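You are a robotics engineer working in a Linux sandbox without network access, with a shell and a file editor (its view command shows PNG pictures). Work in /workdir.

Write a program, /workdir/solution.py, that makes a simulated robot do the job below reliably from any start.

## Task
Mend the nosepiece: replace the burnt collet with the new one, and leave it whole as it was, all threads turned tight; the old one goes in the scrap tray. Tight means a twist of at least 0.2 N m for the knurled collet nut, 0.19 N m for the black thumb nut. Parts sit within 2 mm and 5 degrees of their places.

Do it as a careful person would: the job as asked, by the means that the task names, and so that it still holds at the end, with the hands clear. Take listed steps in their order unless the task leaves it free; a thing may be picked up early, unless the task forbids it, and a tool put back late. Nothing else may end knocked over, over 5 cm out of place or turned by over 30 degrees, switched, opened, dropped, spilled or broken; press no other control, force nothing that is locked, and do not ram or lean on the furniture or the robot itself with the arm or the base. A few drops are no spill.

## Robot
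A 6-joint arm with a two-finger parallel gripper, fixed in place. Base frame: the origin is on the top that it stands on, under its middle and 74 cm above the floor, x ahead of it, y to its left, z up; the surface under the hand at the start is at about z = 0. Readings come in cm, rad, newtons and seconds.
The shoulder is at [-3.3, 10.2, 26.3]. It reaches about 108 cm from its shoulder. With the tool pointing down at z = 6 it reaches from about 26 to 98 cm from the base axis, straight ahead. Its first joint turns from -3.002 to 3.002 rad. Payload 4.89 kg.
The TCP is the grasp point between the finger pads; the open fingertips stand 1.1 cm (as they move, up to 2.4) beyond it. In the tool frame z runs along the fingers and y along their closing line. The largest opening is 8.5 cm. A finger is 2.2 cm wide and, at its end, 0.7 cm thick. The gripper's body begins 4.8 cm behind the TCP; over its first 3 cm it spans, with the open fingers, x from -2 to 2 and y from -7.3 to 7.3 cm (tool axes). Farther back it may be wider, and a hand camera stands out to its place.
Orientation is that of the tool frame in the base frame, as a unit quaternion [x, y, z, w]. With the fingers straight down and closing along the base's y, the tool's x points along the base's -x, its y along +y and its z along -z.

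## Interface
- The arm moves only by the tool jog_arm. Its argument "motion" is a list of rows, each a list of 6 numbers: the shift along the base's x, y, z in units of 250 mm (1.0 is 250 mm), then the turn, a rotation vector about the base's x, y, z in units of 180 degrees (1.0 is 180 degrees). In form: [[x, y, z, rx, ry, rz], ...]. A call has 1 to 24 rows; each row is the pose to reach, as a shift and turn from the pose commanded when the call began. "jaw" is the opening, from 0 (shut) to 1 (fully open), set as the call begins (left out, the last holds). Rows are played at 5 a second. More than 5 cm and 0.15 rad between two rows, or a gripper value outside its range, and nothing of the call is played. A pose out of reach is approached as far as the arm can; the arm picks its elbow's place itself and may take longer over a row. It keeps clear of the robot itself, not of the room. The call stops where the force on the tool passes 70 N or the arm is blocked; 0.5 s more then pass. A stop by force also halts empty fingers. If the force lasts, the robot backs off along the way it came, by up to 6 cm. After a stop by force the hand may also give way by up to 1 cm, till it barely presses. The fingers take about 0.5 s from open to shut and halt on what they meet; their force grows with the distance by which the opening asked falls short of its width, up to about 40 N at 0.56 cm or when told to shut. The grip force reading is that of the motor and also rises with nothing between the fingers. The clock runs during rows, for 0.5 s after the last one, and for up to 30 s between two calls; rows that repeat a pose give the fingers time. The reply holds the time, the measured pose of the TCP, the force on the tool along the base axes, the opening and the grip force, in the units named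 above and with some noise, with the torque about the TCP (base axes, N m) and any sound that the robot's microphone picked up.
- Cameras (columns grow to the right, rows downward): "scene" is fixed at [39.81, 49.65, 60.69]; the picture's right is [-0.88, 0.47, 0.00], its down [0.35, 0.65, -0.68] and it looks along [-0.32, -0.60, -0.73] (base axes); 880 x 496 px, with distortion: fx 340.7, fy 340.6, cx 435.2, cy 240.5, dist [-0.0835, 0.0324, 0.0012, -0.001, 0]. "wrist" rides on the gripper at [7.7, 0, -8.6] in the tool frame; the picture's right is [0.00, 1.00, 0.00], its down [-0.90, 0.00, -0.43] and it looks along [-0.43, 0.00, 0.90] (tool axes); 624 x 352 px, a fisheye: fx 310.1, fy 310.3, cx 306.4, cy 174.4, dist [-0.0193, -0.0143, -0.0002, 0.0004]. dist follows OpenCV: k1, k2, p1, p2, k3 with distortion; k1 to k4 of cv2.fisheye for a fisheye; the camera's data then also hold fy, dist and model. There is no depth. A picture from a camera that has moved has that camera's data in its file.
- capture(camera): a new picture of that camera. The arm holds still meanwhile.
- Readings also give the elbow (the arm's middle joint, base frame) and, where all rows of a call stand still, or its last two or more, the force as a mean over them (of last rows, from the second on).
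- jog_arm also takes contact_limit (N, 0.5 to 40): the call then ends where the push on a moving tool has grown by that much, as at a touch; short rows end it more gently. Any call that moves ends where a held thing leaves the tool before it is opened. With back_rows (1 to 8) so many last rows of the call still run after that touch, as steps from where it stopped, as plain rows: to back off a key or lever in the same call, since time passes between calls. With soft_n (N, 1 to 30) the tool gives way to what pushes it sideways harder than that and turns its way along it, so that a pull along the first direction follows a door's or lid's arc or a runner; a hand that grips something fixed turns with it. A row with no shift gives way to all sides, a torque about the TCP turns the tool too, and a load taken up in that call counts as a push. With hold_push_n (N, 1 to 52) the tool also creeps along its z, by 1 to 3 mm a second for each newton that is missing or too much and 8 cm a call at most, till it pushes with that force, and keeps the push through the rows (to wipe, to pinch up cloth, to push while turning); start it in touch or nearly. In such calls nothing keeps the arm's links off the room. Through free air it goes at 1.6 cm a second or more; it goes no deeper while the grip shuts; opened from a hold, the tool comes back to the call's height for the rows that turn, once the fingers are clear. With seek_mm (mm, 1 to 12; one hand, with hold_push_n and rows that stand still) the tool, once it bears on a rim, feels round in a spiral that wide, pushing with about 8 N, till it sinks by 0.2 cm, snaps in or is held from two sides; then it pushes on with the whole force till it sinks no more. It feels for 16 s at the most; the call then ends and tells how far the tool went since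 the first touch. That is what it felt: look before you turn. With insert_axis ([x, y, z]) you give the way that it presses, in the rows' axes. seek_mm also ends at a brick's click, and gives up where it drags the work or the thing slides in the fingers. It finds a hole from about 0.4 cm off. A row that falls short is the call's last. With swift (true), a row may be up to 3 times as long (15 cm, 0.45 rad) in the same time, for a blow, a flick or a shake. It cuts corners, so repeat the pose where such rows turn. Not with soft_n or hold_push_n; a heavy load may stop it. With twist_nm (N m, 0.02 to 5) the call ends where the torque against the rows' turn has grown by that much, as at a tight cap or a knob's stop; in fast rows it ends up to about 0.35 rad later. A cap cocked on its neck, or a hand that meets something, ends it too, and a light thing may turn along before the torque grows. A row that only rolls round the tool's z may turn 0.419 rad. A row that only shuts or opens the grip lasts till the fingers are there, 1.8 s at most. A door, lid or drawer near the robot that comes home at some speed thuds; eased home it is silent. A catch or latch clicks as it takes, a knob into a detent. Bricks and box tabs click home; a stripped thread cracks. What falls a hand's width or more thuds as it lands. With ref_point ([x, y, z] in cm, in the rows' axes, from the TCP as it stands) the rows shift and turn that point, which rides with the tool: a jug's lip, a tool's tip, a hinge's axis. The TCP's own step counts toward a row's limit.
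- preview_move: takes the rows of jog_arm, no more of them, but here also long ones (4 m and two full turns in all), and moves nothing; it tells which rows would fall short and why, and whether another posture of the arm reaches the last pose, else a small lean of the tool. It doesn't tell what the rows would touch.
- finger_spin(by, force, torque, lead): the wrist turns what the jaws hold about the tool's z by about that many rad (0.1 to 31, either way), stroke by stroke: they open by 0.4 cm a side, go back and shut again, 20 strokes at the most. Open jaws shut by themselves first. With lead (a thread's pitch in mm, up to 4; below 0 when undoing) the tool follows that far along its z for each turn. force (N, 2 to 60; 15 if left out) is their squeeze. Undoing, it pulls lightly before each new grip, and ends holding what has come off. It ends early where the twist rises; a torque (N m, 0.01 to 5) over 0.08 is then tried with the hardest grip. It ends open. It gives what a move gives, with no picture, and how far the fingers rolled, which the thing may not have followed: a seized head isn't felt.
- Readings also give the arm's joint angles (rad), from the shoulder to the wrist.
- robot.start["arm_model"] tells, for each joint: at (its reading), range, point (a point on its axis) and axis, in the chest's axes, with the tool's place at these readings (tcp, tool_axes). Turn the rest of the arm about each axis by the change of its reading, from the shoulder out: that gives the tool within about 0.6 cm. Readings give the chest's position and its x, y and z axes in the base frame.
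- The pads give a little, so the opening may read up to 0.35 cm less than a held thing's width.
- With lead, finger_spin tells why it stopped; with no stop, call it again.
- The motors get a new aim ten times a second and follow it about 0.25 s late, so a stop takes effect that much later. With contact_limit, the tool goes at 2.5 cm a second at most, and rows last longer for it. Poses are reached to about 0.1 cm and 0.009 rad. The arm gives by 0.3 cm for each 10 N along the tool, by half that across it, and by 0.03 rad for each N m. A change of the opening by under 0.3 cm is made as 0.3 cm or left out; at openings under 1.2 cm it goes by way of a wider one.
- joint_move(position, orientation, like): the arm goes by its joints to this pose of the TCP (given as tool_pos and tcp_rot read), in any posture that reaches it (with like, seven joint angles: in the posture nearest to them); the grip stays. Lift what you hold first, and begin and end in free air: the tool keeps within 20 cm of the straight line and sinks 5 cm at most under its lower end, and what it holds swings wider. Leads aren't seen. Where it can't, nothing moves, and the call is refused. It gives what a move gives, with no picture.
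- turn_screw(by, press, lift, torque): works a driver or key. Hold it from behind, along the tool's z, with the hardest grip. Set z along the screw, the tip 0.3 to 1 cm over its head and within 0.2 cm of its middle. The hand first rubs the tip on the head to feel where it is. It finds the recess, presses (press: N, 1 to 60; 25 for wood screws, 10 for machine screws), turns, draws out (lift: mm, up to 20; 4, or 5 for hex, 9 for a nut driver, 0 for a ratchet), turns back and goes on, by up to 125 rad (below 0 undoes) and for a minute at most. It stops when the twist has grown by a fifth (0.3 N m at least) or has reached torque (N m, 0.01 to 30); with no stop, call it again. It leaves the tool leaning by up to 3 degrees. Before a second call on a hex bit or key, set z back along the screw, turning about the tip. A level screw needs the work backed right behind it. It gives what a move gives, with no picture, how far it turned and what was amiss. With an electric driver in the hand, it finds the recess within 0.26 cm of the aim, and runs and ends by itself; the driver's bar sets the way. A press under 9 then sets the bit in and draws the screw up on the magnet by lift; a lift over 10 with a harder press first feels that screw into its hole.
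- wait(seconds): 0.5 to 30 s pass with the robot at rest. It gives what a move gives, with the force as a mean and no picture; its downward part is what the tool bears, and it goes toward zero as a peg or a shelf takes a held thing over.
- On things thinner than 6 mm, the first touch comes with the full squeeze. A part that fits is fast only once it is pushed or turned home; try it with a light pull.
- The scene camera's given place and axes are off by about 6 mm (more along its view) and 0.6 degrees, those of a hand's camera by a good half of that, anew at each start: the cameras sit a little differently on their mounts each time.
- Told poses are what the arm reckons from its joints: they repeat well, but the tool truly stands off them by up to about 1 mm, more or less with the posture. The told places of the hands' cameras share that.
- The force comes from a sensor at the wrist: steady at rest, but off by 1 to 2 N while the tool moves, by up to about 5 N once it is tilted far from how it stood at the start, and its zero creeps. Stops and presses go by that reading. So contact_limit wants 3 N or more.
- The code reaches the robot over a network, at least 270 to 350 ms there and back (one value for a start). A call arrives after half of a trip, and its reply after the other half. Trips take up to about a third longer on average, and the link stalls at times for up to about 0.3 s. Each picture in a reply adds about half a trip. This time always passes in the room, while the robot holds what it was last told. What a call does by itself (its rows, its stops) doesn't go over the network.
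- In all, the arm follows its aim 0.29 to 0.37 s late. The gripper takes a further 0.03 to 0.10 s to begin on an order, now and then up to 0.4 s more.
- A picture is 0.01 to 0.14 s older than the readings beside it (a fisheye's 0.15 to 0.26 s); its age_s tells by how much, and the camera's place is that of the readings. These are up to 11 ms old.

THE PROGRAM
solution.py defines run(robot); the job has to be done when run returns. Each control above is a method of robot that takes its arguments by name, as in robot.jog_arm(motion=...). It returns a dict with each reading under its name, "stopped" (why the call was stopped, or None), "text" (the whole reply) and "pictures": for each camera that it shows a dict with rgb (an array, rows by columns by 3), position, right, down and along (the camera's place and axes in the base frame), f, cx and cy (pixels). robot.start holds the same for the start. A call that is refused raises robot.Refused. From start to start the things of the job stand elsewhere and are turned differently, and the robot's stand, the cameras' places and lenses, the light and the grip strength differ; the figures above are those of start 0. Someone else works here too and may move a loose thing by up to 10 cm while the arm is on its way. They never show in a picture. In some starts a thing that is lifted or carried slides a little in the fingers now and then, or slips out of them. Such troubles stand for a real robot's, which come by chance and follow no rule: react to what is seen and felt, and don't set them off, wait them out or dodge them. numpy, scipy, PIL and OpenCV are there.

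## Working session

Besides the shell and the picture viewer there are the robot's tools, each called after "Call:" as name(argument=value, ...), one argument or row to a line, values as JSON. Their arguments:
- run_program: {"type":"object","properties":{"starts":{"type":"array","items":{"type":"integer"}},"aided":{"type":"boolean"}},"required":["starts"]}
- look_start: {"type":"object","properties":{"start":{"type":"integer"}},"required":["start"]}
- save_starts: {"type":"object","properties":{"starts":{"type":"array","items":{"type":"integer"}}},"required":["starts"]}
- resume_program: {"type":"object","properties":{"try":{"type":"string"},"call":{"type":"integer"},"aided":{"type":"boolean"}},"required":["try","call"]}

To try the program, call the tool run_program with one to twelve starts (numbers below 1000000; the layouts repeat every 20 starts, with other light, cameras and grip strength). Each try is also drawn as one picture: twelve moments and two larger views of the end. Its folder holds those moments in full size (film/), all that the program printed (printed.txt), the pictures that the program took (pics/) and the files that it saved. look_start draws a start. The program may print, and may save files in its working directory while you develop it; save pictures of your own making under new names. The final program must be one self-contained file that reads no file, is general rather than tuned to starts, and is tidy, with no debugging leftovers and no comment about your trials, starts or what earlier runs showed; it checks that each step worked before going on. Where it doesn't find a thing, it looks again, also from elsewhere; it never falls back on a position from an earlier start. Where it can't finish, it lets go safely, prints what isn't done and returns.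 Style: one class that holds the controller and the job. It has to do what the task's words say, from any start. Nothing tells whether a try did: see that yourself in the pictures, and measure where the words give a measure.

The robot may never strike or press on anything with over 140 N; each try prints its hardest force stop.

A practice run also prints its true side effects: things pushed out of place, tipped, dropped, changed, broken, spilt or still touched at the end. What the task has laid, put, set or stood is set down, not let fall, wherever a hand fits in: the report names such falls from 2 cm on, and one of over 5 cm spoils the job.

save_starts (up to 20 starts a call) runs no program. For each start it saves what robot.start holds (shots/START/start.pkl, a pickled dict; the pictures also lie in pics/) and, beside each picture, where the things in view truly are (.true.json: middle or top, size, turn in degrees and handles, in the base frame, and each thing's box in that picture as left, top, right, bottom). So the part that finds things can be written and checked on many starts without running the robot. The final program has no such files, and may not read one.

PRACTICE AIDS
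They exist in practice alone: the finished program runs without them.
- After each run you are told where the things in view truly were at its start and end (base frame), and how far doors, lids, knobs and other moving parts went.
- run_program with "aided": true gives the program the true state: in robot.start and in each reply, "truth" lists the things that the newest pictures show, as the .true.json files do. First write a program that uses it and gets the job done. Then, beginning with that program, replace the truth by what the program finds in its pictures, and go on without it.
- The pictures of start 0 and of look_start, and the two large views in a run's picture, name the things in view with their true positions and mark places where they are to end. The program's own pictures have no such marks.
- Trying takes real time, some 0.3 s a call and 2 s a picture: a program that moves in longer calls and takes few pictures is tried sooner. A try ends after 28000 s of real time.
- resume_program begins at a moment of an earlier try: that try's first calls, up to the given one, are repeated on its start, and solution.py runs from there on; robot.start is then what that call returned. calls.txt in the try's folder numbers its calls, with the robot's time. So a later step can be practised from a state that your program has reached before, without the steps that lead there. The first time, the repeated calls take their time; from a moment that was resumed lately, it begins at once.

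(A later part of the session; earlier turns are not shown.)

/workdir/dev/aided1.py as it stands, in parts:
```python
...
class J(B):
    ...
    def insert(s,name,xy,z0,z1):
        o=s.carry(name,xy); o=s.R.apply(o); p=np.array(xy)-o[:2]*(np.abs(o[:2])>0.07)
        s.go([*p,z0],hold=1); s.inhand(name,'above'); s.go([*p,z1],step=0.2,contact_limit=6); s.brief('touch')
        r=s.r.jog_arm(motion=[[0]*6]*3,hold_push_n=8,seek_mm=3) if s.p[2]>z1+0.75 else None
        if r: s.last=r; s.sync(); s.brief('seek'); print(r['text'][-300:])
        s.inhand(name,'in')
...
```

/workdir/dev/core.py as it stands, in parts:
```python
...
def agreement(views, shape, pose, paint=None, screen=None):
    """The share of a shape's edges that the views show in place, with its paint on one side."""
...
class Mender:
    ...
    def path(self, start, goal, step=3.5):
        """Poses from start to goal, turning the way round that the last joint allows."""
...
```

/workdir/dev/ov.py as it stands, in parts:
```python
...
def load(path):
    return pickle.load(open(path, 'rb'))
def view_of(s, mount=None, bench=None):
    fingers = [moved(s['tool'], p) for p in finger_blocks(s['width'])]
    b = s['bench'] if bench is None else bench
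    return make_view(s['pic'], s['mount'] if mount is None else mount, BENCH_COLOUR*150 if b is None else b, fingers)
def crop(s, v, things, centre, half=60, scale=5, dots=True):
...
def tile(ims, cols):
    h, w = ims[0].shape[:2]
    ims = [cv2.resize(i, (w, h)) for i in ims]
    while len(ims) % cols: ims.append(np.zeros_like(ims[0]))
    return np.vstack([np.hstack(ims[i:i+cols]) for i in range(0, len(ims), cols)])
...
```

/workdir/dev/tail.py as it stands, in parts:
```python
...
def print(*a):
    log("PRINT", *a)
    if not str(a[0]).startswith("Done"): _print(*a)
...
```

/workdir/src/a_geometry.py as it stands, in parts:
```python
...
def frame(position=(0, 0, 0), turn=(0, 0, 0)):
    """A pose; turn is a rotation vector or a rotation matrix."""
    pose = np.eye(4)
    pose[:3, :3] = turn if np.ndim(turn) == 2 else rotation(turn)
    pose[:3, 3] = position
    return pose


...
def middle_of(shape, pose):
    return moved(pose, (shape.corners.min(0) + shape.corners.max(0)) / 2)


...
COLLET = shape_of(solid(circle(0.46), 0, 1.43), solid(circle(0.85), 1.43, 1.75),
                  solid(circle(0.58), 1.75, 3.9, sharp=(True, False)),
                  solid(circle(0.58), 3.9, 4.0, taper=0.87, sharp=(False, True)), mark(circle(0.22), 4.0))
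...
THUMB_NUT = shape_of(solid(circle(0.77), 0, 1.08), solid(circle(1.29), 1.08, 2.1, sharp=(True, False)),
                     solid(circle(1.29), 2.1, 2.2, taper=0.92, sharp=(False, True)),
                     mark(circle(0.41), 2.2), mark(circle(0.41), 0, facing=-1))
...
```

```bash
cd /workdir && cat dev/tail.py dev/x_drop.py dev/x_full.py dev/ov.py; ls runs/017_start3 | head -30; cat runs/017_start3/printed.txt; tail -60 runs/017_start3/log.txt
```

```text
# ================================================================ development only
import pickle, time, sys
np.set_printoptions(precision=2, suppress=True, linewidth=200)
NAMES = {"left thumb nut": "black thumb nut", "right thumb nut": "black thumb nut", "foot": "aluminium foot", "collet nut": "knurled collet nut",
         "burnt collet": "burnt collet", "new collet": "new collet", "scrap tray": "gun scrap", "collet holder": "white collet holder"}
LOG = open("log.txt", "w")
def log(*a):
    LOG.write(" ".join(str(x) for x in a) + "\n"); LOG.flush()
class Dev(Mender):
    n = 0; truth = []; calls = 0
    def shoot(self):
        r = self.robot.capture(camera="wrist"); self.truth = r.get("truth", []); self.n += 1
        shot = r["pictures"]["wrist"], [moved(self.tool, p) for p in finger_blocks(self.state["gripper_width"])]
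        pickle.dump(dict(pic=shot[0], tool=self.tool, width=self.state["gripper_width"], truth=self.truth, mount=self.mount, bench=self.bench, stand=self.stand,
                         held=self.held and self.held.name, grip=self.grip, who=[sys._getframe(i).f_code.co_name for i in range(1, 4)],
                         wrist=self.wrist, poses={t.name: t.pose for t in (*self.assembly, self.new, self.tray, self.holder)}), open("s%03d.pkl" % self.n, "wb"))
        return shot
    def say(self, *a): log("t%5.0f s%03d" % (self.state["clock"], self.n), *a)
    def versus(self, thing, pose):
        if pose is None: return "None"
        m = middle_of(thing.shape, pose); c = [t for t in self.truth if t["name"] == NAMES[thing.name]]
        own = "at %s tilt %.0f" % (moved(inv(self.stand), m), np.degrees(tilt_of(pose)))
        if not c: return own + " (no truth)"
        t = min(c, key=lambda t: norm(np.array(t.get("centre", t.get("top"))) - m))
        return own + " err %s true tilt %s" % (m - t.get("centre", t.get("top")), t.get("tilt"))
    def identify(self, thing, views, poses):
        t0 = time.time(); score, pose = super().identify(thing, views, poses)
        if score > 0.2 or sys._getframe(1).f_code.co_name == "inspect": self.say("  identify" if sys._getframe(1).f_code.co_name == "inspect" else "  sight", thing.name, "%.2f" % score, self.versus(thing, pose), "n%d %.1fs" % (len(poses), time.time() - t0))
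        return score, pose
    def still_there(self, thing):
        ok = super().still_there(thing); self.say("  still", thing.name, ok, self.versus(thing, thing.pose)); return ok
    def measure_grip(self):
        g = self.grip; v = super().measure_grip()
        self.say("  grip", self.held.name, g[:3, 3], "%.1f ->" % np.degrees(pitch_of(g)), "same" if g is self.grip else (self.grip[:3, 3], "%.1f" % np.degrees(pitch_of(self.grip))), self.versus(self.held, self.tool @ self.grip)); return v
    def feel(self, rise, limit, step=0.2):
        r = super().feel(rise, limit, step)
        if r: self.say("  felt", limit, "z %.2f" % self.tool[2, 3], "base %.2f" % (self.tool @ self.grip)[2, 3] if self.held else "", self.state["contact_force"])
        return r
    def comes_free(self):
        f = self.force; self.fs = []; r = super().comes_free(); self.say("  free?", r, "before %.1f pull %.1f rest %.1f z %.2f" % (f, self.fs[0], self.rest_force, self.tool[2, 3])); return r
    fs = []
    def shift(self, rise):
        super().shift(rise); self.fs.append(self.force)
    def tighten(self, nut):
        self.ts = []; r = super().tighten(nut); self.say("  tighten %.2f wrist %.2f z %.2f" % (r, self.wrist, self.tool[2, 3]), np.array(self.ts)); return r
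    ts = []
    def roll(self, *a, **k):
        r = super().roll(*a, **k); self.ts.append(self.state["wrist_torque"][2]); return r
    def plan_grasp(self, part):
        t0 = time.time(); tool, w = super().plan_grasp(part); g = inv(tool) @ part.pose
        self.say("  plan", part.name, "w", w, "z %.2f" % tool[2, 3], "slant %.0f" % np.degrees(angle_between(tool[:3, 2], -UP)), "pitch %.0f" % np.degrees(pitch_of(g)), g[:3, 3], "q6 %.2f" % self.wrist_at(tool),
                 "intr %.2f" % self.intrusion(self.terrain(0.15, part), tool, hand_points(w + 1.1), 0.1), "%.1fs" % (time.time() - t0)); return tool, w
    def gauge_grip(self, part):
        g = self.grip; super().gauge_grip(part); self.say("  gauge", g[:3, 3], "->", self.grip[:3, 3])
    def release(self):
        p = self.held; super().release(); self.say("  release", p.name, "at", moved(inv(self.stand), middle_of(p.shape, p.pose)), "tilt %.0f" % np.degrees(tilt_of(p.pose)))
    def settle(self, goal):
        super().settle(goal); e = inv(goal) @ self.tool; a = Rotation.from_matrix(e[:3, :3]).magnitude()
        if norm(e[:2, 3]) > 0.04 or a > 0.008: self.say("  settle left", e[:3, 3], "%.3f" % a)
    def jog(self, rows, **o):
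        self.calls += 1; r = super().jog(rows, **o)
        if not r and not ("contact_limit" in o or "twist_nm" in o): self.say("  STOP", self.state["stopped"][:200], self.tool[:3, 3])
        return r
    def handle(self, part, finish):
        self.say("==", finish.__name__, part.name, "calls", self.calls); return super().handle(part, finish)
    def survey(self):
        t0 = time.time(); super().survey(); f = [t for t in self.truth if t["name"] == "aluminium foot"]
        self.say("survey %.0fs" % (time.time() - t0), "stand", self.stand[:3, 3], "yaw %.2f" % np.degrees(bearing(self.stand[:3, 0])), f and f[0]["centre"], "mount", self.mount[:3, 3], np.degrees(Rotation.from_matrix(self.mount[:3, :3]).as_rotvec()))
        pickle.dump((self.ground[::5, ::5].astype(np.float16), self.inland[::5, ::5].astype(np.float16)), open("ground.pkl", "wb"))
        t = self.terrain(0.0); cv2.imwrite("ground.png", cv2.applyColorMap((np.sqrt(t / 31) * 255).clip(0, 255).astype(np.uint8), cv2.COLORMAP_JET)[::-1] // np.where(self.inland[::-1, :, None] > 0, 1, 2).astype(np.uint8))
_print = print
def print(*a):
    log("PRINT", *a)
    if not str(a[0]).startswith("Done"): _print(*a)
def guarded(f):
    import traceback
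    try: f()
    except Exception:
        log(traceback.format_exc()); _print(traceback.format_exc()[-330:])

import random
class Drop(Dev):
    """practice only: lets go of carried parts at random moments, to exercise the recovery"""
    drops = 0
    def follow(self, poses, **o):
        who = sys._getframe(1).f_code.co_name
        if self.held and who == "travel" and sys._getframe(2).f_code.co_name in ("park", "scrap", "lower_onto_seat") and self.drops < 7 and random.random() < 0.3:
            k = random.randint(0, len(poses) - 1); part = self.held; self.drops += 1
            super().follow(poses[:k + 1]); self.held = None
            self.say("  DROP", part.name, moved(inv(self.stand), self.tool[:3, 3]))
            super().follow(poses[k:k + 4], jaw=(self.held_width + 0.7) / 8.5)
            part.pose, part.last, part.mounted = None, self.tool[:3, 3], False
            self.set_opening(0)
            raise InterruptedError("dropped " + part.name)
        return super().follow(poses, **o)
def run(robot):
    guarded(Drop(robot).run)
def run(robot):
    guarded(Dev(robot).run)
"""overlay helper for s###.pkl shots"""
import sys, pickle, glob, numpy as np, cv2
sys.path.insert(0, '/workdir/dev')
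from core import *
import core
def load(path):
    return pickle.load(open(path, 'rb'))
def view_of(s, mount=None, bench=None):
    fingers = [moved(s['tool'], p) for p in finger_blocks(s['width'])]
    b = s['bench'] if bench is None else bench
    return make_view(s['pic'], s['mount'] if mount is None else mount, BENCH_COLOUR*150 if b is None else b, fingers)
def crop(s, v, things, centre, half=60, scale=5, dots=True):
    c = project(v, np.array([centre], float))[0].round().astype(int)
    img = cv2.copyMakeBorder(s['pic']['rgb'][..., ::-1], 400, 400, 400, 400, cv2.BORDER_CONSTANT)
    c = np.clip(c, -300, 900)
    x0, y0 = c[0] - half, min(c[1], 650) - half
    im = cv2.resize(img[y0+400:y0+400+2*half, x0+400:x0+400+2*half], None, fx=scale, fy=scale, interpolation=cv2.INTER_CUBIC)
    if dots:
        for k, (shape, pose) in enumerate(things):
            _, px, n = visible_edges(v, shape, pose)
            if len(px) == 0: continue
            off, tr = edge_search(v, px, n, 1.5)
            for p, o, t in zip(px, off, tr):
                q = ((p - [x0, y0] + 0.5) * scale).astype(int)
                good = t * np.exp(-(o/1.1)**2) > 0.4
                cv2.circle(im, tuple(q.tolist()), 1, (0, 255, 0) if good else (255, 0, 255), -1)
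    return im
def tile(ims, cols):
    h, w = ims[0].shape[:2]
    ims = [cv2.resize(i, (w, h)) for i in ims]
    while len(ims) % cols: ims.append(np.zeros_like(ims[0]))
    return np.vstack([np.hstack(ims[i:i+cols]) for i in range(0, len(ims), cols)])
class FakeRobot:
    Refused = type('Refused', (Exception,), {})
    def __init__(self, s):
        self.start = dict(tool_pos=s['tool'][:3, 3], tcp_rot=Rotation.from_matrix(s['tool'][:3, :3]).as_quat(), gripper_width=s['width'])
        self.start['joint angles'] = [0]*7
def mender_of(s, run=None):
    m = Mender(FakeRobot(s)); m.mount, m.bench, m.stand = s['mount'], s['bench'], s['stand']; m.map_centre = m.stand[:3, 3].copy()
    t = s['tool']; o = (t[:3, 3] - 24*t[:3, 2])*[1, 1, 0]
    m.state['joint angles'][-1] = s.get('wrist', np.arctan2(o@t[:3, 1], -o@t[:3, 0]))
    n = round(2*MAP_SPAN/MAP_CELL) + 1
    m.ground = np.zeros((n, n), np.float32); m.inland = np.full((n, n), 20, np.float32)
    if run: m.ground, m.inland = (cv2.resize(c.astype(np.float32), (n, n), interpolation=cv2.INTER_NEAREST) for c in load(run + '/ground.pkl'))
    m.by_name = {t.name: t for t in (*m.assembly, m.new, m.tray, m.holder)}
    for k, p in s['poses'].items(): m.by_name[k].pose = p
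    if s['held']: m.held, m.grip, m.held_width = m.by_name[s['held']], s['grip'], s['width']
    return m
calls.txt
film
film.png
ground.pkl
ground.png
log.txt
pics
printed.txt
s001.pkl
s002.pkl
s003.pkl
s004.pkl
s005.pkl
s006.pkl
s007.pkl
s008.pkl
s009.pkl
s010.pkl
s011.pkl
s012.pkl
s013.pkl
s014.pkl
s015.pkl
s016.pkl
s017.pkl
s018.pkl
s019.pkl
s020.pkl
s021.pkl
s022.pkl
Trying again: the left thumb nut slipped out of the fingers.
Stopped: there is no room to set the left thumb nut down. Not done: take the left thumb nut off; take the right thumb nut off; take the foot off; take the collet nut off; put the burnt collet in the scrap tray; put the new collet in; screw the collet nut on; put the foot on; screw the left thumb nut on; screw the right thumb nut on; see that the burnt collet is still in the tray.
t   24 s005   sight scrap tray 0.62 at [16.6  19.52  1.53] tilt 0 err [ 0.11 -0.02  1.1 ] true tilt None n12 6.4s
t   24 s005   sight collet holder 0.55 at [20.01 -1.98  1.12] tilt 0 err [-0.05 -0.02  0.  ] true tilt 0 n12 6.2s
t   24 s005   sight new collet 0.72 at [ -0.27 -10.26   2.01] tilt 0 err [-0.05 -0.08 -0.02] true tilt 0 n16 4.9s
t   60 s009 survey 103s stand [74.96  4.97 -0.05] yaw 179.93 [75.0, 5.0, 7.6] mount [ 0.28 -0.15 -0.14] [-0.15  0.68  0.06]
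t   60 s009 == set_aside left thumb nut calls 12
t   76 s009   settle left [ 0.02 -0.05 -0.03] 0.006
t   84 s009   settle left [-0.06  0.02  0.07] 0.006
t   98 s009   free? False before 0.2 pull -6.3 rest -0.3 z 10.73
t  114 s009   free? False before -1.1 pull -7.2 rest 0.4 z 10.83
t  130 s009   free? False before 0.5 pull -6.2 rest 0.1 z 10.93
t  146 s009   free? False before -0.7 pull -6.4 rest -0.3 z 11.02
t  163 s009   free? False before 0.4 pull -6.5 rest 0.2 z 11.13
t  177 s009   free? True before -0.0 pull -1.1 rest -0.1 z 11.52
PRINT Trying again: the left thumb nut slipped out of the fingers.
t  200 s012   sight left thumb nut 0.67 at [-7.61 -8.36  1.21] tilt 0 err [-0.02 -0.09  0.06] true tilt 0 n16 0.8s
t  200 s012   sight left thumb nut 0.20 at [13.33 -3.33  1.97] tilt 42 err [-8.57  3.32 -6.67] true tilt 0 n16 0.6s
t  220 s015   identify left thumb nut 0.64 at [-7.6  -8.36  1.12] tilt 0 err [-0.03 -0.09 -0.02] true tilt 0 n37 1.1s
t  220 s015   plan left thumb nut w 2.6 z 3.15 slant 0 pitch 0 [-0.   -0.    3.18] q6 -1.05 intr 0.00 0.9s
t  233 s015   settle left [-0.02  0.06 -0.01] 0.009
t  233 s016   still left thumb nut True at [-7.6  -8.36  1.12] tilt 0 err [-0.03 -0.09 -0.02] true tilt 0
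t  242 s016   settle left [-0.04  0.03 -0.02] 0.008
t  242 s017   still left thumb nut True at [-7.6  -8.36  1.12] tilt 0 err [-0.03 -0.09 -0.02] true tilt 0
t  249 s018   grip left thumb nut [ 0.02 -0.    3.19] 0.4 -> same at [ -9.37 -11.78   8.09] tilt 0 err [-0.05 -0.07  1.05] true tilt 1
t  255 s018   felt 4 z 4.21 base 1.02 [1.7, 0.8, 0.6]
t  259 s019   grip left thumb nut [ 0.02 -0.    3.19] 0.4 -> same at [-18.11  -8.99   8.16] tilt 0 err [-0.02 -0.07  1.01] true tilt 1
t  265 s019   felt 4 z 4.22 base 1.03 [1.3, 0.8, -0.1]
t  270 s020   grip left thumb nut [ 0.02 -0.    3.19] 0.4 -> same at [  6.5  -13.17   8.13] tilt 0 err [-0.02  0.04  1.  ] true tilt 1
t  276 s020   felt 4 z 4.22 base 1.03 [1.5, 0.1, 0.5]
t  280 s021   grip left thumb nut [ 0.02 -0.    3.19] 0.4 -> same at [ -2.17 -17.35   8.13] tilt 0 err [-0.04  0.    1.  ] true tilt 1
t  286 s021   felt 4 z 4.23 base 1.04 [1.8, 0.5, 0.1]
t  291 s022   grip left thumb nut [ 0.02 -0.    3.19] 0.4 -> same at [-13.76 -18.83   8.15] tilt 0 err [-0.05 -0.03  1.01] true tilt 1
t  297 s022   felt 4 z 4.25 base 1.06 [1.4, -0.2, 0.3]
PRINT Stopped: there is no room to set the left thumb nut down. Not done: take the left thumb nut off; take the right thumb nut off; take the foot off; take the collet nut off; put the burnt collet in the scrap tray; put the new collet in; screw the collet nut on; put the foot on; screw the left thumb nut on; screw the right thumb nut on; see that the burnt collet is still in the tray.
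t  302 s023   grip left thumb nut [ 0.02 -0.    3.19] 0.4 -> same at [ 15.29 -11.8    8.15] tilt 0 err [-0.02 -0.02  1.03] true tilt 1
t  308 s023   felt 4 z 4.23 base 1.04 [1.2, -0.8, 0.2]
t  313 s024   grip left thumb nut [ 0.02 -0.    3.19] 0.4 -> same at [  5.07 -21.61   8.12] tilt 0 err [ 0.02 -0.03  1.  ] true tilt 1
t  319 s024   felt 4 z 4.21 base 1.02 [1.5, -0.1, 0.0]
t  323 s025   grip left thumb nut [ 0.02 -0.    3.19] 0.4 -> same at [ -6.45 -24.34   8.09] tilt 0 err [-0.06 -0.01  1.06] true tilt 1
t  329 s025   felt 4 z 4.22 base 1.03 [1.6, -0.5, 0.3]
t  334 s026   grip left thumb nut [ 0.02 -0.    3.19] 0.4 -> same at [ 13.79 -20.2    8.1 ] tilt 0 err [-0.   -0.02  0.98] true tilt 1
t  340 s026   felt 4 z 4.25 base 1.06 [1.3, 0.0, 0.4]
t  346 s027   grip left thumb nut [ 0.02 -0.    3.19] 0.4 -> same at [-15.16 -27.23   8.1 ] tilt 0 err [-0.04 -0.03  0.96] true tilt 1
t  352 s027   felt 4 z 4.23 base 1.04 [1.3, -0.3, -0.5]
t  356 s027   felt 4 z 4.22 base 1.03 [2.1, 0.3, 0.3]
t  358 s027   release left thumb nut at [-15.21 -27.21   2.17] tilt 0
```

```bash
cd /workdir && cat > /tmp/v1.py <<'E'
import sys; sys.path.insert(0,'/workdir/dev')
from ov import *
ims=[]
for n in (17,18,19,22):
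    s=load('runs/017_start3/s%03d.pkl'%n); v=view_of(s)
    pose = s['tool']@s['grip'] if s['held'] else s['poses']['left thumb nut']
    ims.append(crop(s,v,[(THUMB_NUT,pose)],middle_of(THUMB_NUT,pose),half=70,scale=4))
    if s['held']:
        for dz in (0,0.3,0.6,0.8,1.0,1.2):
            p=s['tool']@frame([0,0,dz])@s['grip']; print(n,dz,round(agreement([v],THUMB_NUT,p,'black'),2),end='; ')
        print()
cv2.imwrite('viz/g.png',tile(ims,2))
E
python3 /tmp/v1.py; grep -h "  grip" runs/017_*/log.txt | awk '{print}' | grep -v "same" | head -40
```

```text
18 0 0.12; 18 0.3 0.02; 18 0.6 0.03; 18 0.8 0.11; 18 1.0 0.47; 18 1.2 0.17; 
19 0 0.13; 19 0.3 0.02; 19 0.6 0.04; 19 0.8 0.12; 19 1.0 0.61; 19 1.2 0.14; 
22 0 0.13; 22 0.3 0.02; 22 0.6 0.03; 22 0.8 0.09; 22 1.0 0.45; 22 1.2 0.19; 
t  177 s010   grip left thumb nut [0.   0.   3.18] 0.0 -> (array([0.17, 0.  , 3.15]), '0.3') at [ -9.22 -11.78   8.15] tilt 0 err [-0.02  0.1   0.04] true tilt 0
t  303 s011   grip right thumb nut [0.   0.   3.18] 0.0 -> (array([0.18, 0.  , 3.13]), '0.1') at [  9.66 -11.72   8.15] tilt 0 err [-0.02  0.08  0.1 ] true tilt 0
t  436 s013   grip collet nut [0.   0.   2.86] 0.0 -> (array([ 0.02, -0.  ,  2.94]), '0.8') at [ 18.15 -11.76   7.73] tilt 1 err [0.01 0.07 0.01] true tilt 0
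t  650 s035   grip collet nut [-0.01 -0.    2.89] 0.3 -> (array([-0.22,  0.  ,  2.94]), '1.7') at [ 0.15 -0.06  9.3 ] tilt 2 err [ 0.04  0.15 -0.09] true tilt 1
t  984 s063   grip left thumb nut [ 0.09 -0.    3.21] 0.1 -> (array([-0.18, -0.  ,  3.41]), '1.3') at [-4.58 -0.06  9.93] tilt 1 err [ 0.05  0.22 -0.18] true tilt 0
t 1186 s072   grip right thumb nut [-0.   -0.    3.17] 0.3 -> (array([-0.08, -0.  ,  3.14]), '0.7') at [ 4.86  0.01 10.14] tilt 1 err [-0.04  0.06  0.07] true tilt 0
t  180 s010   grip left thumb nut [0.   0.   3.18] 0.0 -> (array([-0.13,  0.  ,  3.08]), '0.8') at [ -9.55 -11.78   8.18] tilt 1 err [0.06 0.02 0.09] true tilt 0
t  309 s011   grip right thumb nut [0.   0.   3.18] 0.0 -> (array([-0.04, -0.  ,  3.12]), '0.9') at [  9.41 -11.76   8.14] tilt 1 err [ 0.01 -0.03  0.06] true tilt 1
t  442 s013   grip collet nut [0.   0.   2.86] 0.0 -> (array([-0.2 ,  0.  ,  2.89]), '1.3') at [-16.82  -9.03   7.8 ] tilt 1 err [0.14 0.08 0.01] true tilt 0
t  575 s026   grip new collet [-0.01  0.    4.64] 0.1 -> (array([0.  , 0.  , 4.58]), '0.3') at [0.02 0.03 7.94] tilt 1 err [ 0.02 -0.    0.06] true tilt 0
t  683 s035   grip collet nut [-0.08  0.    2.83] 0.4 -> (array([ 0.03, -0.  ,  2.83]), '0.6') at [-0.06  0.11  9.28] tilt 0 err [ 0.    0.01 -0.01] true tilt 0
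t  941 s053   grip left thumb nut [-0.02 -0.    3.2 ] 0.2 -> (array([ 0.07, -0.  ,  3.21]), '0.1') at [-4.82 -0.01 10.16] tilt 0 err [ 0.05  0.04 -0.02] true tilt 1
t 1131 s062   grip right thumb nut [0.02 0.   3.18] 0.1 -> (array([0.06, 0.  , 3.15]), '0.3') at [ 4.75  0.02 10.07] tilt 0 err [-0.01 -0.   -0.01] true tilt 0
t  180 s010   grip left thumb nut [0.   0.   3.18] 0.0 -> (array([-0.09,  0.  ,  3.05]), '0.8') at [ -9.51 -11.76   8.29] tilt 1 err [-0.02 -0.06  0.03] true tilt 0
t  309 s011   grip right thumb nut [0.   0.   3.18] 0.0 -> (array([-0.21,  0.  ,  3.34]), '0.3') at [  9.21 -11.83   8.05] tilt 0 err [ 0.16 -0.02 -0.3 ] true tilt 0
t  341 s012   grip foot [-0.03 -0.03  2.42] 0.2 -> (array([-0.2 , -0.03,  2.54]), '1.7') at [  6.34 -18.83   7.84] tilt 2 err [ 0.11 -0.02 -0.2 ] true tilt 0
t  434 s013   grip collet nut [0.   0.   2.86] 0.0 -> (array([-0.16,  0.  ,  2.82]), '0.7') at [ -6.62 -18.82   8.  ] tilt 1 err [ 0.08 -0.01 -0.14] true tilt 0
t  317 s011   grip right thumb nut [0.   0.   3.18] 0.0 -> (array([ 0.02, -0.  ,  3.27]), '0.4') at [  9.41 -11.8    8.  ] tilt 1 err [-0.03 -0.03  0.02] true tilt 1
t  355 s012   grip foot [ 0.09 -0.05  2.48] 0.4 -> (array([ 0.01, -0.05,  2.46]), '0.1') at [  2.2  -17.49   7.89] tilt 0 err [ 0.04 -0.09  0.03] true tilt 0
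t  457 s013   grip collet nut [0.   0.   2.86] 0.0 -> (array([-0.18,  0.  ,  2.92]), '1.3') at [-16.53  -9.09   7.82] tilt 1 err [ 0.14 -0.13 -0.07] true tilt 0
t  639 s032   grip new collet [-0.01  0.    4.75] 0.2 -> (array([-0.28,  0.  ,  4.73]), '4.6') at [0.07 0.05 7.88] tilt 5 err [ 0.18 -0.05  0.07] true tilt 0
t  766 s035   grip new collet [-0.29  0.    4.76] 4.6 -> (array([-0.55,  0.  ,  4.82]), '7.9') at [ 0.19 -0.19  7.76] tilt 3 err [ 0.3   0.02 -0.04] true tilt 5
t  815 s036   grip new collet [-0.49  0.    4.72] 7.9 -> (array([-0.1 , -0.  ,  4.76]), '0.1') at [ 16.8  -13.08   8.98] tilt 8 err [-0.04 -0.13  0.  ] true tilt 8
t  820 s037   grip new collet [-0.1  -0.    4.76] 0.1 -> (array([-0.19, -0.  ,  5.05]), '1.0') at [ -9.33 -20.26   8.74] tilt 1 err [ 0.2  -0.12 -0.22] true tilt 0
t  878 s043   grip new collet [-0.   -0.    4.69] 0.1 -> (array([-0.25, -0.  ,  4.69]), '4.5') at [ 0.06 -0.06  7.83] tilt 4 err [ 0.17 -0.05  0.02] true tilt 0
t  918 s044   grip new collet [-0.25 -0.    4.68] 4.5 -> (array([-0.64, -0.  ,  4.73]), '7.8') at [ 0.21 -0.07  7.71] tilt 3 err [ 0.42 -0.06 -0.1 ] true tilt 4
t  962 s045   grip new collet [-0.56 -0.    4.61] 7.8 -> (array([-0.33, -0.  ,  4.92]), '2.2') at [-0.14  0.12  7.55] tilt 6 err [ 0.26 -0.08 -0.26] true tilt 8
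t 1007 s046   grip new collet [-0.17 -0.    4.65] 2.2 -> (array([ 0.08, -0.  ,  4.62]), '0.2') at [-0.18 -0.15  7.85] tilt 2 err [-0.08 -0.05  0.04] true tilt 2
t 1202 s062   grip collet nut [0.02 0.   2.9 ] 0.2 -> (array([0.14, 0.  , 2.86]), '1.2') at [ 0.15 -0.09  9.36] tilt 1 err [ 0.06 -0.08  0.05] true tilt 0
t 1378 s071   grip foot [ 0.04 -0.    2.46] 0.4 -> (array([0.07, 0.  , 2.54]), '0.1') at [-0.01 -0.03  9.88] tilt 0 err [-0.   -0.02 -0.03] true tilt 0
t 1476 s080   grip left thumb nut [-0.04  0.    3.13] 0.4 -> (array([0.04, 0.  , 3.11]), '0.3') at [-4.71 -0.08 10.15] tilt 0 err [ 0.1  -0.05  0.04] true tilt 1
t  184 s010   grip left thumb nut [0.   0.   3.18] 0.0 -> (array([-0.11, -0.  ,  3.08]), '0.5') at [ -9.5  -11.82   8.17] tilt 1 err [ 0.05 -0.08  0.09] true tilt 0
t  313 s011   grip right thumb nut [0.   0.   3.18] 0.0 -> (array([-0.09, -0.  ,  3.05]), '0.9') at [  9.33 -11.86   8.17] tilt 1 err [ 0.01 -0.08  0.1 ] true tilt 1
t  446 s013   grip collet nut [0.   0.   2.86] 0.0 -> (array([-0.18,  0.  ,  2.84]), '1.1') at [-16.81  -9.03   7.91] tilt 1 err [ 0.06 -0.05  0.02] true tilt 0
t  667 s035   grip collet nut [0.08 0.   2.88] 0.4 -> (array([0.09, 0.  , 2.93]), '0.5') at [-0.03 -0.    9.2 ] tilt 0 err [-0.09 -0.02  0.01] true tilt 0
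t  915 s053   grip left thumb nut [-0.    0.    3.07] 0.3 -> (array([ 0.11, -0.  ,  3.07]), '0.0') at [-4.89  0.01 10.09] tilt 0 err [-0.03 -0.12  0.01] true tilt 0
t  181 s010   grip left thumb nut [0.   0.   3.18] 0.0 -> (array([-0.07, -0.  ,  3.12]), '1.0') at [ -9.52 -11.83   8.19] tilt 1 err [ 0.02 -0.01 -0.01] true tilt 0
t  311 s011   grip right thumb nut [0.   0.   3.18] 0.0 -> (array([-0.05, -0.  ,  3.15]), '0.8') at [  9.38 -11.83   8.14] tilt 1 err [ 0.02 -0.04  0.03] true tilt 1
t  445 s013   grip collet nut [0.   0.   2.86] 0.0 -> (array([-0.18,  0.  ,  2.82]), '0.7') at [-16.81  -9.06   7.94] tilt 1 err [ 0.11 -0.07 -0.06] true tilt 0
t  916 s053   grip left thumb nut [0.04 0.   3.21] 0.3 -> (array([0.03, 0.  , 3.15]), '0.1') at [-4.79  0.05 10.21] tilt 1 err [ 0.01  0.   -0.01] true tilt 1
```

View /workdir/viz/g.png

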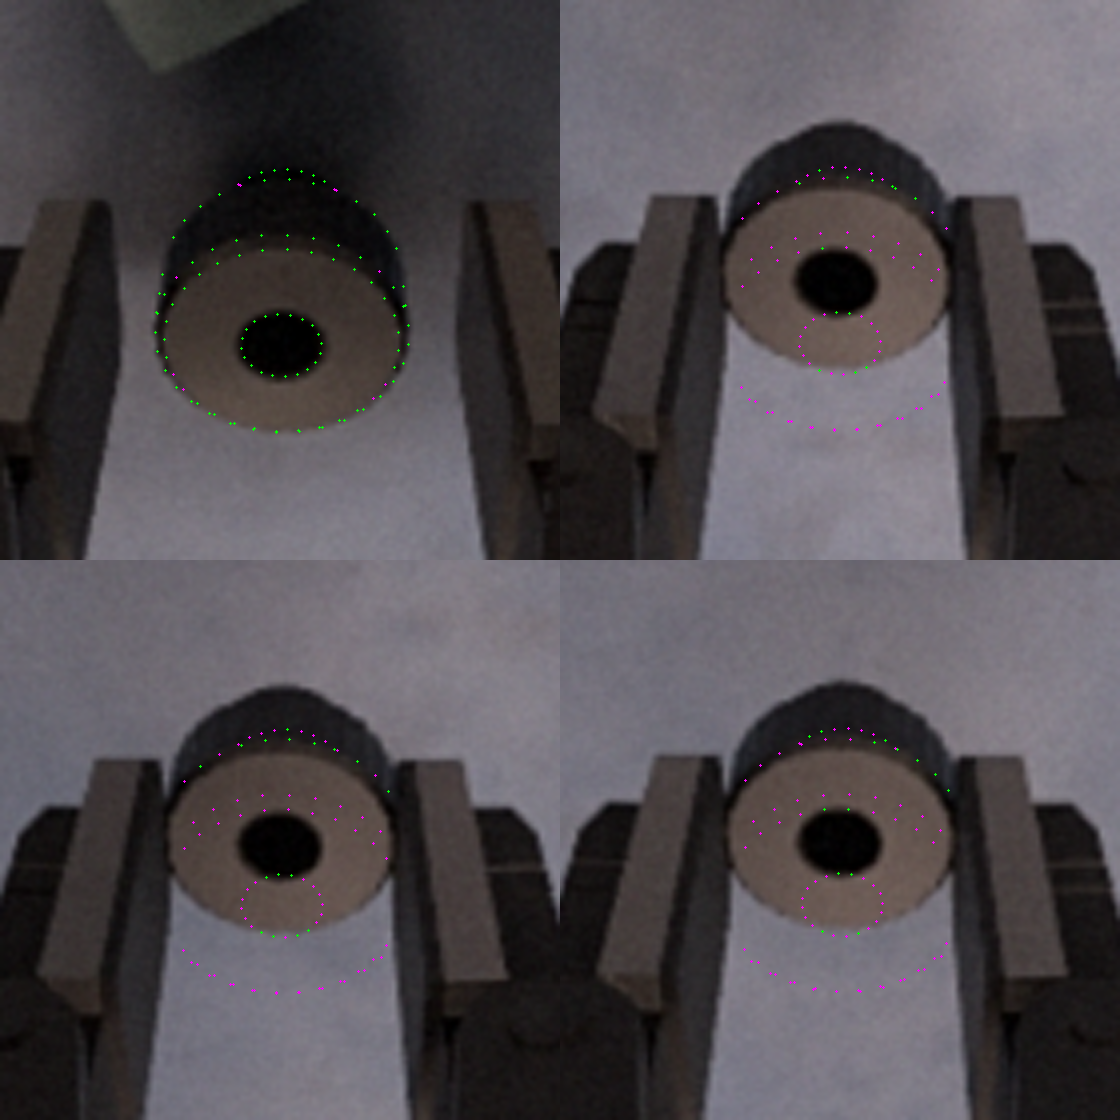

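```bash
cd /workdir && grep -n "" runs/017_start13/log.txt | sed -n '/put_on new collet/,/screw_on collet nut/p' | cut -c1-230; cat > /tmp/v2.py <<'E'
import sys; sys.path.insert(0,'/workdir/dev')
from ov import *
ims=[]
for n in (31,32,33,35,43,46):
    s=load('runs/017_start13/s%03d.pkl'%n); v=view_of(s)
    pose = s['tool']@s['grip'] if s['held'] else s['poses']['new collet']
    ims.append(crop(s,v,[(COLLET,pose)],middle_of(COLLET,pose),half=70,scale=4))
    print(n, s['who'], agreement([v],COLLET,pose,'copper'))
cv2.imwrite('viz/g.png',tile(ims,3))
E
python3 /tmp/v2.py; grep -h tighten runs/017_*/log.txt | cut -c1-200
```

```text
59:t  545 s020 == put_on new collet calls 231
60:t  563 s023   identify new collet 0.00 at [-14.22   4.84   2.06] tilt 0 err [ 0.01 -0.02  0.04] true tilt 0 n1 0.1s
61:t  583 s026   sight new collet 0.67 at [-14.24   4.71   2.  ] tilt 0 err [-0.02 -0.15 -0.02] true tilt 0 n16 1.1s
62:t  605 s029   identify new collet 0.67 at [-14.24   4.73   2.04] tilt 0 err [-0.02 -0.13  0.02] true tilt 0 n37 2.2s
63:t  605 s029   plan new collet w 1.2 z 4.70 slant 0 pitch 0 [0.   0.   4.68] q6 0.03 intr 0.00 3.4s
64:t  622 s030   still new collet True at [-14.24   4.73   2.04] tilt 0 err [-0.02 -0.13  0.02] true tilt 0
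65:t  630 s030   settle left [ 0.    0.05 -0.07] 0.004
66:t  630 s031   still new collet True at [-14.24   4.73   2.04] tilt 0 err [-0.02 -0.13  0.02] true tilt 0
67:t  639 s032   grip new collet [-0.01  0.    4.75] 0.2 -> (array([-0.28,  0.  ,  4.73]), '4.6') at [0.07 0.05 7.88] tilt 5 err [ 0.18 -0.05  0.07] true tilt 0
68:t  643 s032   felt 4 z 9.79 base 5.05 [0.2, 0.3, 0.3]
69:t  645 s032   gauge [-0.28  0.    4.73] -> [-0.29  0.    4.75]
70:t  651 s032   settle left [0.06 0.02 0.02] 0.004
71:t  653 s032   felt 5 z 9.76 base 5.00 [0.4, 0.3, 0.3]
72:t  661 s032   felt 5 z 9.76 base 5.00 [0.8, 0.6, 0.6]
73:t  670 s032   felt 5 z 9.77 base 5.01 [0.1, 0.2, -0.1]
74:t  677 s032   settle left [-0.03 -0.03  0.02] 0.009
75:t  679 s032   felt 5 z 9.76 base 5.00 [0.5, 0.6, 0.3]
76:t  682 s033   grip new collet [-0.29  0.    4.75] 4.6 -> same at [-0.05 -0.01  7.84] tilt 0 err [0.15 0.   0.03] true tilt 4
77:t  686 s033   felt 4 z 9.80 base 5.04 [0.3, 0.7, 0.1]
78:t  688 s033   gauge [-0.29  0.    4.75] -> [-0.3   0.    4.76]
79:t  694 s033   settle left [-0.   -0.07  0.01] 0.007
80:t  695 s033   felt 5 z 9.78 base 5.01 [0.3, 0.5, 0.0]
81:t  703 s033   settle left [0.04 0.03 0.  ] 0.004
82:t  705 s033   felt 5 z 9.78 base 5.01 [0.3, 0.3, 0.7]
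83:t  710 s033   felt 5 z 9.77 base 5.00 [0.4, 0.5, 0.4]
84:t  717 s033   settle left [ 0.04 -0.01  0.  ] 0.004
85:t  719 s033   felt 5 z 9.75 base 4.98 [0.4, 0.5, 0.1]
86:t  722 s034   grip new collet [-0.3   0.    4.76] 4.6 -> same at [-0.04  0.13  7.81] tilt 0 err [ 0.17 -0.06  0.  ] true tilt 5
87:t  726 s034   felt 4 z 9.80 base 5.03 [0.2, 0.5, 0.4]
88:t  728 s034   gauge [-0.3   0.    4.76] -> [-0.29  0.    4.76]
89:t  734 s034   settle left [ 0.04 -0.03  0.  ] 0.004
90:t  736 s034   felt 5 z 9.76 base 4.99 [0.2, 0.5, 0.2]
91:t  743 s034   settle left [-0.05 -0.01 -0.03] 0.008
92:t  745 s034   felt 5 z 9.78 base 5.01 [0.5, 0.7, 0.4]
93:t  752 s034   settle left [ 0.03 -0.03 -0.01] 0.004
94:t  754 s034   felt 5 z 9.78 base 5.01 [0.2, 0.4, -0.3]
95:t  762 s034   settle left [ 0.03 -0.06  0.04] 0.004
96:t  763 s034   felt 5 z 9.78 base 5.01 [0.3, 0.4, 0.0]
97:t  766 s035   grip new collet [-0.29  0.    4.76] 4.6 -> (array([-0.55,  0.  ,  4.82]), '7.9') at [ 0.19 -0.19  7.76] tilt 3 err [ 0.3   0.02 -0.04] true tilt 5
98:t  771 s035   felt 4 z 9.78 base 4.93 [0.2, 0.7, 0.4]
99:t  772 s035   gauge [-0.55  0.    4.82] -> [-0.49  0.    4.72]
100:t  780 s035   felt 5 z 9.79 base 5.05 [0.4, 1.1, 0.6]
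101:t  788 s035   settle left [ 0.05 -0.03  0.02] 0.002
102:t  790 s035   felt 5 z 9.77 base 5.03 [0.2, 0.9, 0.7]
103:t  799 s035   felt 5 z 9.73 base 4.99 [0.6, 1.0, 0.5]
104:t  806 s035   settle left [ 0.07 -0.01 -0.04] 0.002
105:t  808 s035   felt 5 z 9.73 base 4.99 [0.2, 0.6, 0.3]
106:t  815 s036   grip new collet [-0.49  0.    4.72] 7.9 -> (array([-0.1 , -0.  ,  4.76]), '0.1') at [ 16.8  -13.08   8.98] tilt 8 err [-0.04 -0.13  0.  ] true tilt 8
107:t  820 s037   grip new collet [-0.1  -0.    4.76] 0.1 -> (array([-0.19, -0.  ,  5.05]), '1.0') at [ -9.33 -20.26   8.74] tilt 1 err [ 0.2  -0.12 -0.22] true tilt 0
108:t  827 s037   felt 4 z 4.79 base -0.25 [0.2, 0.2, 0.2]
109:t  829 s037   release new collet at [ -9.41 -20.2    1.71] tilt 0
110:PRINT Trying again: the new collet would not go on.
111:t  849 s040   identify new collet 0.69 at [ -9.62 -20.16   1.95] tilt 0 err [ 0.01 -0.13 -0.  ] true tilt 0 n37 1.9s
112:t  849 s040   plan new collet w 1.2 z 4.68 slant 0 pitch 0 [ 0.   -0.    4.68] q6 -0.05 intr 0.00 1.5s
113:t  863 s041   still new collet True at [ -9.62 -20.16   1.95] tilt 0 err [ 0.01 -0.13 -0.  ] true tilt 0
114:t  869 s042   still new collet True at [ -9.62 -20.16   1.95] tilt 0 err [ 0.01 -0.13 -0.  ] true tilt 0
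115:t  878 s043   grip new collet [-0.   -0.    4.69] 0.1 -> (array([-0.25, -0.  ,  4.69]), '4.5') at [ 0.06 -0.06  7.83] tilt 4 err [ 0.17 -0.05  0.02] true tilt 0
116:t  882 s043   felt 4 z 9.72 base 5.02 [0.3, 0.4, 0.2]
117:t  884 s043   gauge [-0.25 -0.    4.69] -> [-0.25 -0.    4.68]
118:t  890 s043   settle left [-0.04  0.01  0.07] 0.010
119:t  892 s043   felt 5 z 9.65 base 4.96 [0.6, 0.4, 0.6]
120:t  897 s043   felt 5 z 9.65 base 4.96 [0.6, 0.2, 0.3]
121:t  904 s043   settle left [-0.03  0.04  0.07] 0.008
122:t  906 s043   felt 5 z 9.66 base 4.97 [0.1, 0.4, -0.1]
123:t  913 s043   settle left [-0.06 -0.01  0.04] 0.005
124:t  915 s043   felt 5 z 9.66 base 4.97 [0.4, 0.2, -0.2]
125:t  918 s044   grip new collet [-0.25 -0.    4.68] 4.5 -> (array([-0.64, -0.  ,  4.73]), '7.8') at [ 0.21 -0.07  7.71] tilt 3 err [ 0.42 -0.06 -0.1 ] true tilt 4
126:t  923 s044   felt 4 z 9.68 base 4.91 [0.4, 0.2, 0.3]
127:t  925 s044   gauge [-0.64 -0.    4.73] -> [-0.56 -0.    4.61]
128:t  930 s044   settle left [-0.09 -0.09 -0.07] 0.008
129:t  932 s044   felt 5 z 9.68 base 5.04 [0.7, 0.5, 0.7]
130:t  940 s044   settle left [ 0.03 -0.05 -0.01] 0.007
131:t  942 s044   felt 5 z 9.66 base 5.02 [0.8, 0.2, 1.0]
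132:t  950 s044   felt 5 z 9.68 base 5.04 [0.5, 0.0, 0.4]
133:t  957 s044   settle left [-0.01 -0.05  0.02] 0.005
134:t  959 s044   felt 5 z 9.66 base 5.02 [0.6, 0.1, 0.4]
135:t  962 s045   grip new collet [-0.56 -0.    4.61] 7.8 -> (array([-0.33, -0.  ,  4.92]), '2.2') at [-0.14  0.12  7.55] tilt 6 err [ 0.26 -0.08 -0.26] true tilt 8
136:t  967 s045   felt 4 z 9.69 base 4.77 [0.4, 0.5, 0.0]
137:t  968 s045   gauge [-0.33 -0.    4.92] -> [-0.17 -0.    4.65]
138:t  974 s045   settle left [-0.02 -0.04 -0.03] 0.003
139:t  976 s045   felt 5 z 9.69 base 5.04 [0.8, 0.1, 0.0]
140:t  984 s045   settle left [0.03 0.04 0.03] 0.007
141:t  986 s045   felt 5 z 9.70 base 5.05 [0.3, -0.2, 0.1]
142:t  995 s045   felt 5 z 9.68 base 5.03 [0.3, 0.0, -0.3]
143:t 1002 s045   settle left [-0.08 -0.    0.03] 0.003
144:t 1004 s045   felt 5 z 9.71 base 5.06 [0.5, 0.3, 0.2]
145:t 1007 s046   grip new collet [-0.17 -0.    4.65] 2.2 -> (array([ 0.08, -0.  ,  4.62]), '0.2') at [-0.18 -0.15  7.85] tilt 2 err [-0.08 -0.05  0.04] true tilt 2
146:t 1011 s046   felt 4 z 9.68 base 5.06 [-0.1, -0.2, -0.6]
147:t 1013 s046   gauge [ 0.08 -0.    4.62] -> [ 0.06 -0.    4.65]
148:t 1019 s046   settle left [ 0.04 -0.05 -0.05] 0.007
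149:t 1021 s046   felt 5 z 9.70 base 5.05 [-0.1, 0.1, 0.1]
150:t 1030 s046   felt 5 z 9.67 base 5.02 [0.3, -0.4, -0.2]
151:t 1037 s046   settle left [-0.    0.02 -0.  ] 0.012
152:t 1039 s046   felt 5 z 9.68 base 5.03 [0.2, 0.1, -0.3]
153:t 1046 s046   felt 5 z 9.69 base 5.04 [0.3, -0.1, -0.5]
154:t 1051 s047   grip new collet [ 0.06 -0.    4.65] 0.2 -> same at [ -9.39 -20.23   8.95] tilt 0 err [-0.06  0.01 -0.01] true tilt 0
155:t 1058 s047   felt 4 z 4.70 base 0.05 [0.4, -0.2, -0.2]
156:t 1059 s047   release new collet at [ -9.33 -20.24   2.01] tilt 0
157:PRINT Trying again: the new collet would not go on.
158:t 1079 s050   identify new collet 0.71 at [ -9.3  -20.33   1.98] tilt 0 err [ 0.03 -0.1   0.02] true tilt 0 n37 1.6s
159:t 1079 s050   plan new collet w 1.2 z 4.70 slant 0 pitch 0 [-0.    0.    4.68] q6 -0.05 intr 0.00 2.2s
160:t 1095 s051   still new collet True at [ -9.3  -20.33   1.98] tilt 0 err [ 0.03 -0.1   0.02] true tilt 0
161:t 1104 s051   settle left [-0.05 -0.01  0.03] 0.005
162:t 1104 s052   still new collet True at [ -9.3  -20.33   1.98] tilt 0 err [ 0.03 -0.1   0.02] true tilt 0
163:t 1113 s053   grip new collet [0.06 0.   4.65] 0.3 -> same at [-0.01  0.06  7.92] tilt 0 err [ 0.1  -0.03  0.01] true tilt 1
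164:t 1119 s053   settle left [ 0.03 -0.02 -0.  ] 0.011
165:t 1123 s053   felt 5 z 8.30 base 3.65 [-0.1, 0.6, 0.0]
166:t 1128 s053   release new collet at [0.07 0.04 5.66] tilt 1
167:t 1147 s056   identify new collet 0.61 at [-0.   -0.02  5.66] tilt 0 err [ 0.   -0.12  0.06] true tilt 0 n39 1.9s
168:PRINT Done: put the new collet in.
169:t 1147 s056 == screw_on collet nut calls 540
31 ['still_there', 'still_there', 'pick'] 0.6579301298202755
32 ['measure_grip', 'measure_grip', 'lower_onto_seat'] 0.32629446321162836
33 ['measure_grip', 'measure_grip', 'lower_onto_seat'] 0.4742480767380451
35 ['measure_grip', 'measure_grip', 'lower_onto_seat'] 0.3269639863765933
43 ['measure_grip', 'measure_grip', 'lower_onto_seat'] 0.2869746134449571
46 ['measure_grip', 'measure_grip', 'lower_onto_seat'] 0.36282654047007085
t  735 s035   tighten 0.40 wrist 0.22 z 7.05 [0.   0.12 0.16 0.18 0.22 0.28 0.36]
t 1112 s063   tighten 0.37 wrist 0.67 z 10.62 [ 0.01  0.13  0.15  0.15  0.19  0.16  0.22  0.14 -0.03  0.04  0.06  0.17  0.2   0.22  0.27  0.32  0.35  0.38]
t 1299 s072   tighten 0.39 wrist 0.40 z 10.61 [-0.01  0.12  0.11  0.13  0.12  0.22  0.22  0.29  0.27  0.31  0.4 ]
t  782 s035   tighten 0.37 wrist 0.58 z 7.12 [-0.02  0.02  0.04  0.03  0.05  0.03  0.13  0.18  0.14  0.03  0.09  0.22  0.23  0.25  0.31  0.35]
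t 1060 s053   tighten 0.36 wrist 0.39 z 10.65 [0.   0.09 0.12 0.14 0.19 0.28 0.29 0.28 0.28 0.32 0.34]
t 1266 s062   tighten 0.34 wrist 0.79 z 10.63 [-0.01  0.22  0.25  0.33  0.29  0.34  0.34  0.32  0.29  0.11  0.25  0.21  0.23  0.15  0.14  0.09  0.08  0.17  0.25  0.28  0.32]
t  776 s035   tighten 0.39 wrist 0.58 z 7.00 [0.   0.04 0.07 0.07 0.08 0.09 0.04 0.06 0.13 0.15 0.2  0.19 0.31 0.31 0.34 0.41]
t 1059 s053   tighten 0.35 wrist 0.79 z 10.54 [0.01 0.11 0.16 0.21 0.18 0.29 0.28 0.27 0.27 0.22 0.18 0.12 0.1  0.06 0.14 0.19 0.29 0.33 0.36 0.34 0.36]
t 1256 s062   tighten 0.37 wrist 0.63 z 10.62 [0.03 0.11 0.11 0.12 0.17 0.15 0.13 0.05 0.11 0.12 0.2  0.23 0.24 0.26 0.29 0.34 0.4 ]
t 1304 s062   tighten 0.38 wrist 0.51 z 7.11 [ 0.03 -0.02  0.06 -0.03  0.    0.08  0.04  0.11  0.19  0.21  0.2   0.3   0.33  0.41]
t 1588 s080   tighten 0.44 wrist 0.19 z 10.55 [0.01 0.24 0.22 0.31 0.35 0.45]
t 1765 s089   tighten 0.41 wrist 0.18 z 10.64 [0.03 0.32 0.33 0.34 0.36 0.45]
t  762 s035   tighten 0.40 wrist 0.54 z 7.20 [0.04 0.08 0.08 0.1  0.15 0.2  0.11 0.02 0.1  0.18 0.2  0.3  0.34 0.37 0.42]
t 1036 s053   tighten 0.46 wrist 0.43 z 10.60 [0.07 0.19 0.22 0.27 0.26 0.34 0.25 0.22 0.3  0.41 0.42 0.52]
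t 1236 s062   tighten 0.37 wrist 0.62 z 10.61 [0.07 0.17 0.2  0.25 0.23 0.28 0.28 0.28 0.26 0.2  0.07 0.17 0.03 0.17 0.23 0.39 0.45]
t  753 s035   tighten 0.47 wrist 0.22 z 7.14 [-0.01  0.02  0.19  0.27  0.34  0.36  0.47]
t 1034 s053   tighten 0.38 wrist 0.35 z 10.60 [-0.01  0.13  0.12  0.18  0.19  0.24  0.27  0.33  0.32  0.39]
t 1220 s062   tighten 0.38 wrist 0.30 z 10.62 [-0.02  0.1   0.07  0.15  0.14  0.19  0.16  0.28  0.36]
t  747 s035   tighten 0.41 wrist 0.19 z 7.06 [-0.01  0.12  0.23  0.22  0.31  0.41]
t 1022 s053   tighten 0.38 wrist 0.35 z 10.67 [0.01 0.13 0.16 0.18 0.27 0.24 0.26 0.36 0.37 0.39]
t 1220 s062   tighten 0.36 wrist 0.80 z 10.76 [-0.01  0.22  0.24  0.14  0.23  0.26  0.29  0.37  0.37  0.36  0.31  0.33  0.3   0.24  0.23  0.22  0.14  0.04  0.05  0.18  0.23]
t  748 s039   tighten 0.37 wrist 0.19 z 7.15 [-0.01  0.12  0.14  0.24  0.26  0.36]
t 1018 s057   tighten 0.40 wrist 0.39 z 10.79 [-0.01  0.08  0.11  0.14  0.16  0.2   0.24  0.27  0.34  0.31  0.39]
t 1205 s066   tighten 0.38 wrist 0.39 z 10.60 [-0.01  0.1   0.11  0.15  0.19  0.2   0.18  0.19  0.23  0.29  0.37]
t  739 s036   tighten 0.37 wrist 0.54 z 6.94 [0.   0.04 0.02 0.04 0.04 0.06 0.06 0.11 0.13 0.18 0.19 0.22 0.28 0.34 0.36]
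t 1168 s072   tighten 0.33 wrist 0.78 z 10.57 [-0.01  0.11  0.1   0.12  0.1   0.15  0.11  0.06  0.05  0.15  0.15  0.16  0.16  0.21  0.25  0.29  0.27  0.27  0.28  0.32  0.27]
t 1550 s101   tighten 0.35 wrist 0.79 z 10.61 [-0.01  0.12  0.14  0.14  0.1   0.07  0.04  0.09  0.15  0.18  0.19  0.19  0.31  0.31  0.32  0.34  0.32  0.34  0.27  0.29  0.25]
t  802 s041   tighten 0.42 wrist 0.19 z 6.96 [0.   0.13 0.18 0.26 0.35 0.42]
t 1143 s067   tighten 0.40 wrist 0.39 z 10.58 [0.01 0.13 0.14 0.11 0.18 0.19 0.2  0.25 0.31 0.25 0.42]
t 1333 s076   tighten 0.39 wrist 0.35 z 10.59 [-0.01  0.14  0.15  0.19  0.21  0.23  0.3   0.32  0.35  0.38]
t  765 s035   tighten 0.45 wrist 0.39 z 7.21 [0.01 0.02 0.1  0.05 0.17 0.23 0.25 0.23 0.31 0.35 0.46]
t 1066 s053   tighten 0.34 wrist 0.80 z 10.51 [0.   0.09 0.11 0.16 0.06 0.21 0.16 0.19 0.11 0.09 0.08 0.19 0.21 0.26 0.27 0.34 0.3  0.33 0.27 0.24 0.12]
t 1268 s062   tighten 0.37 wrist 0.58 z 10.55 [0.   0.11 0.1  0.11 0.06 0.06 0.09 0.14 0.15 0.16 0.12 0.23 0.32 0.31 0.32 0.37]
```

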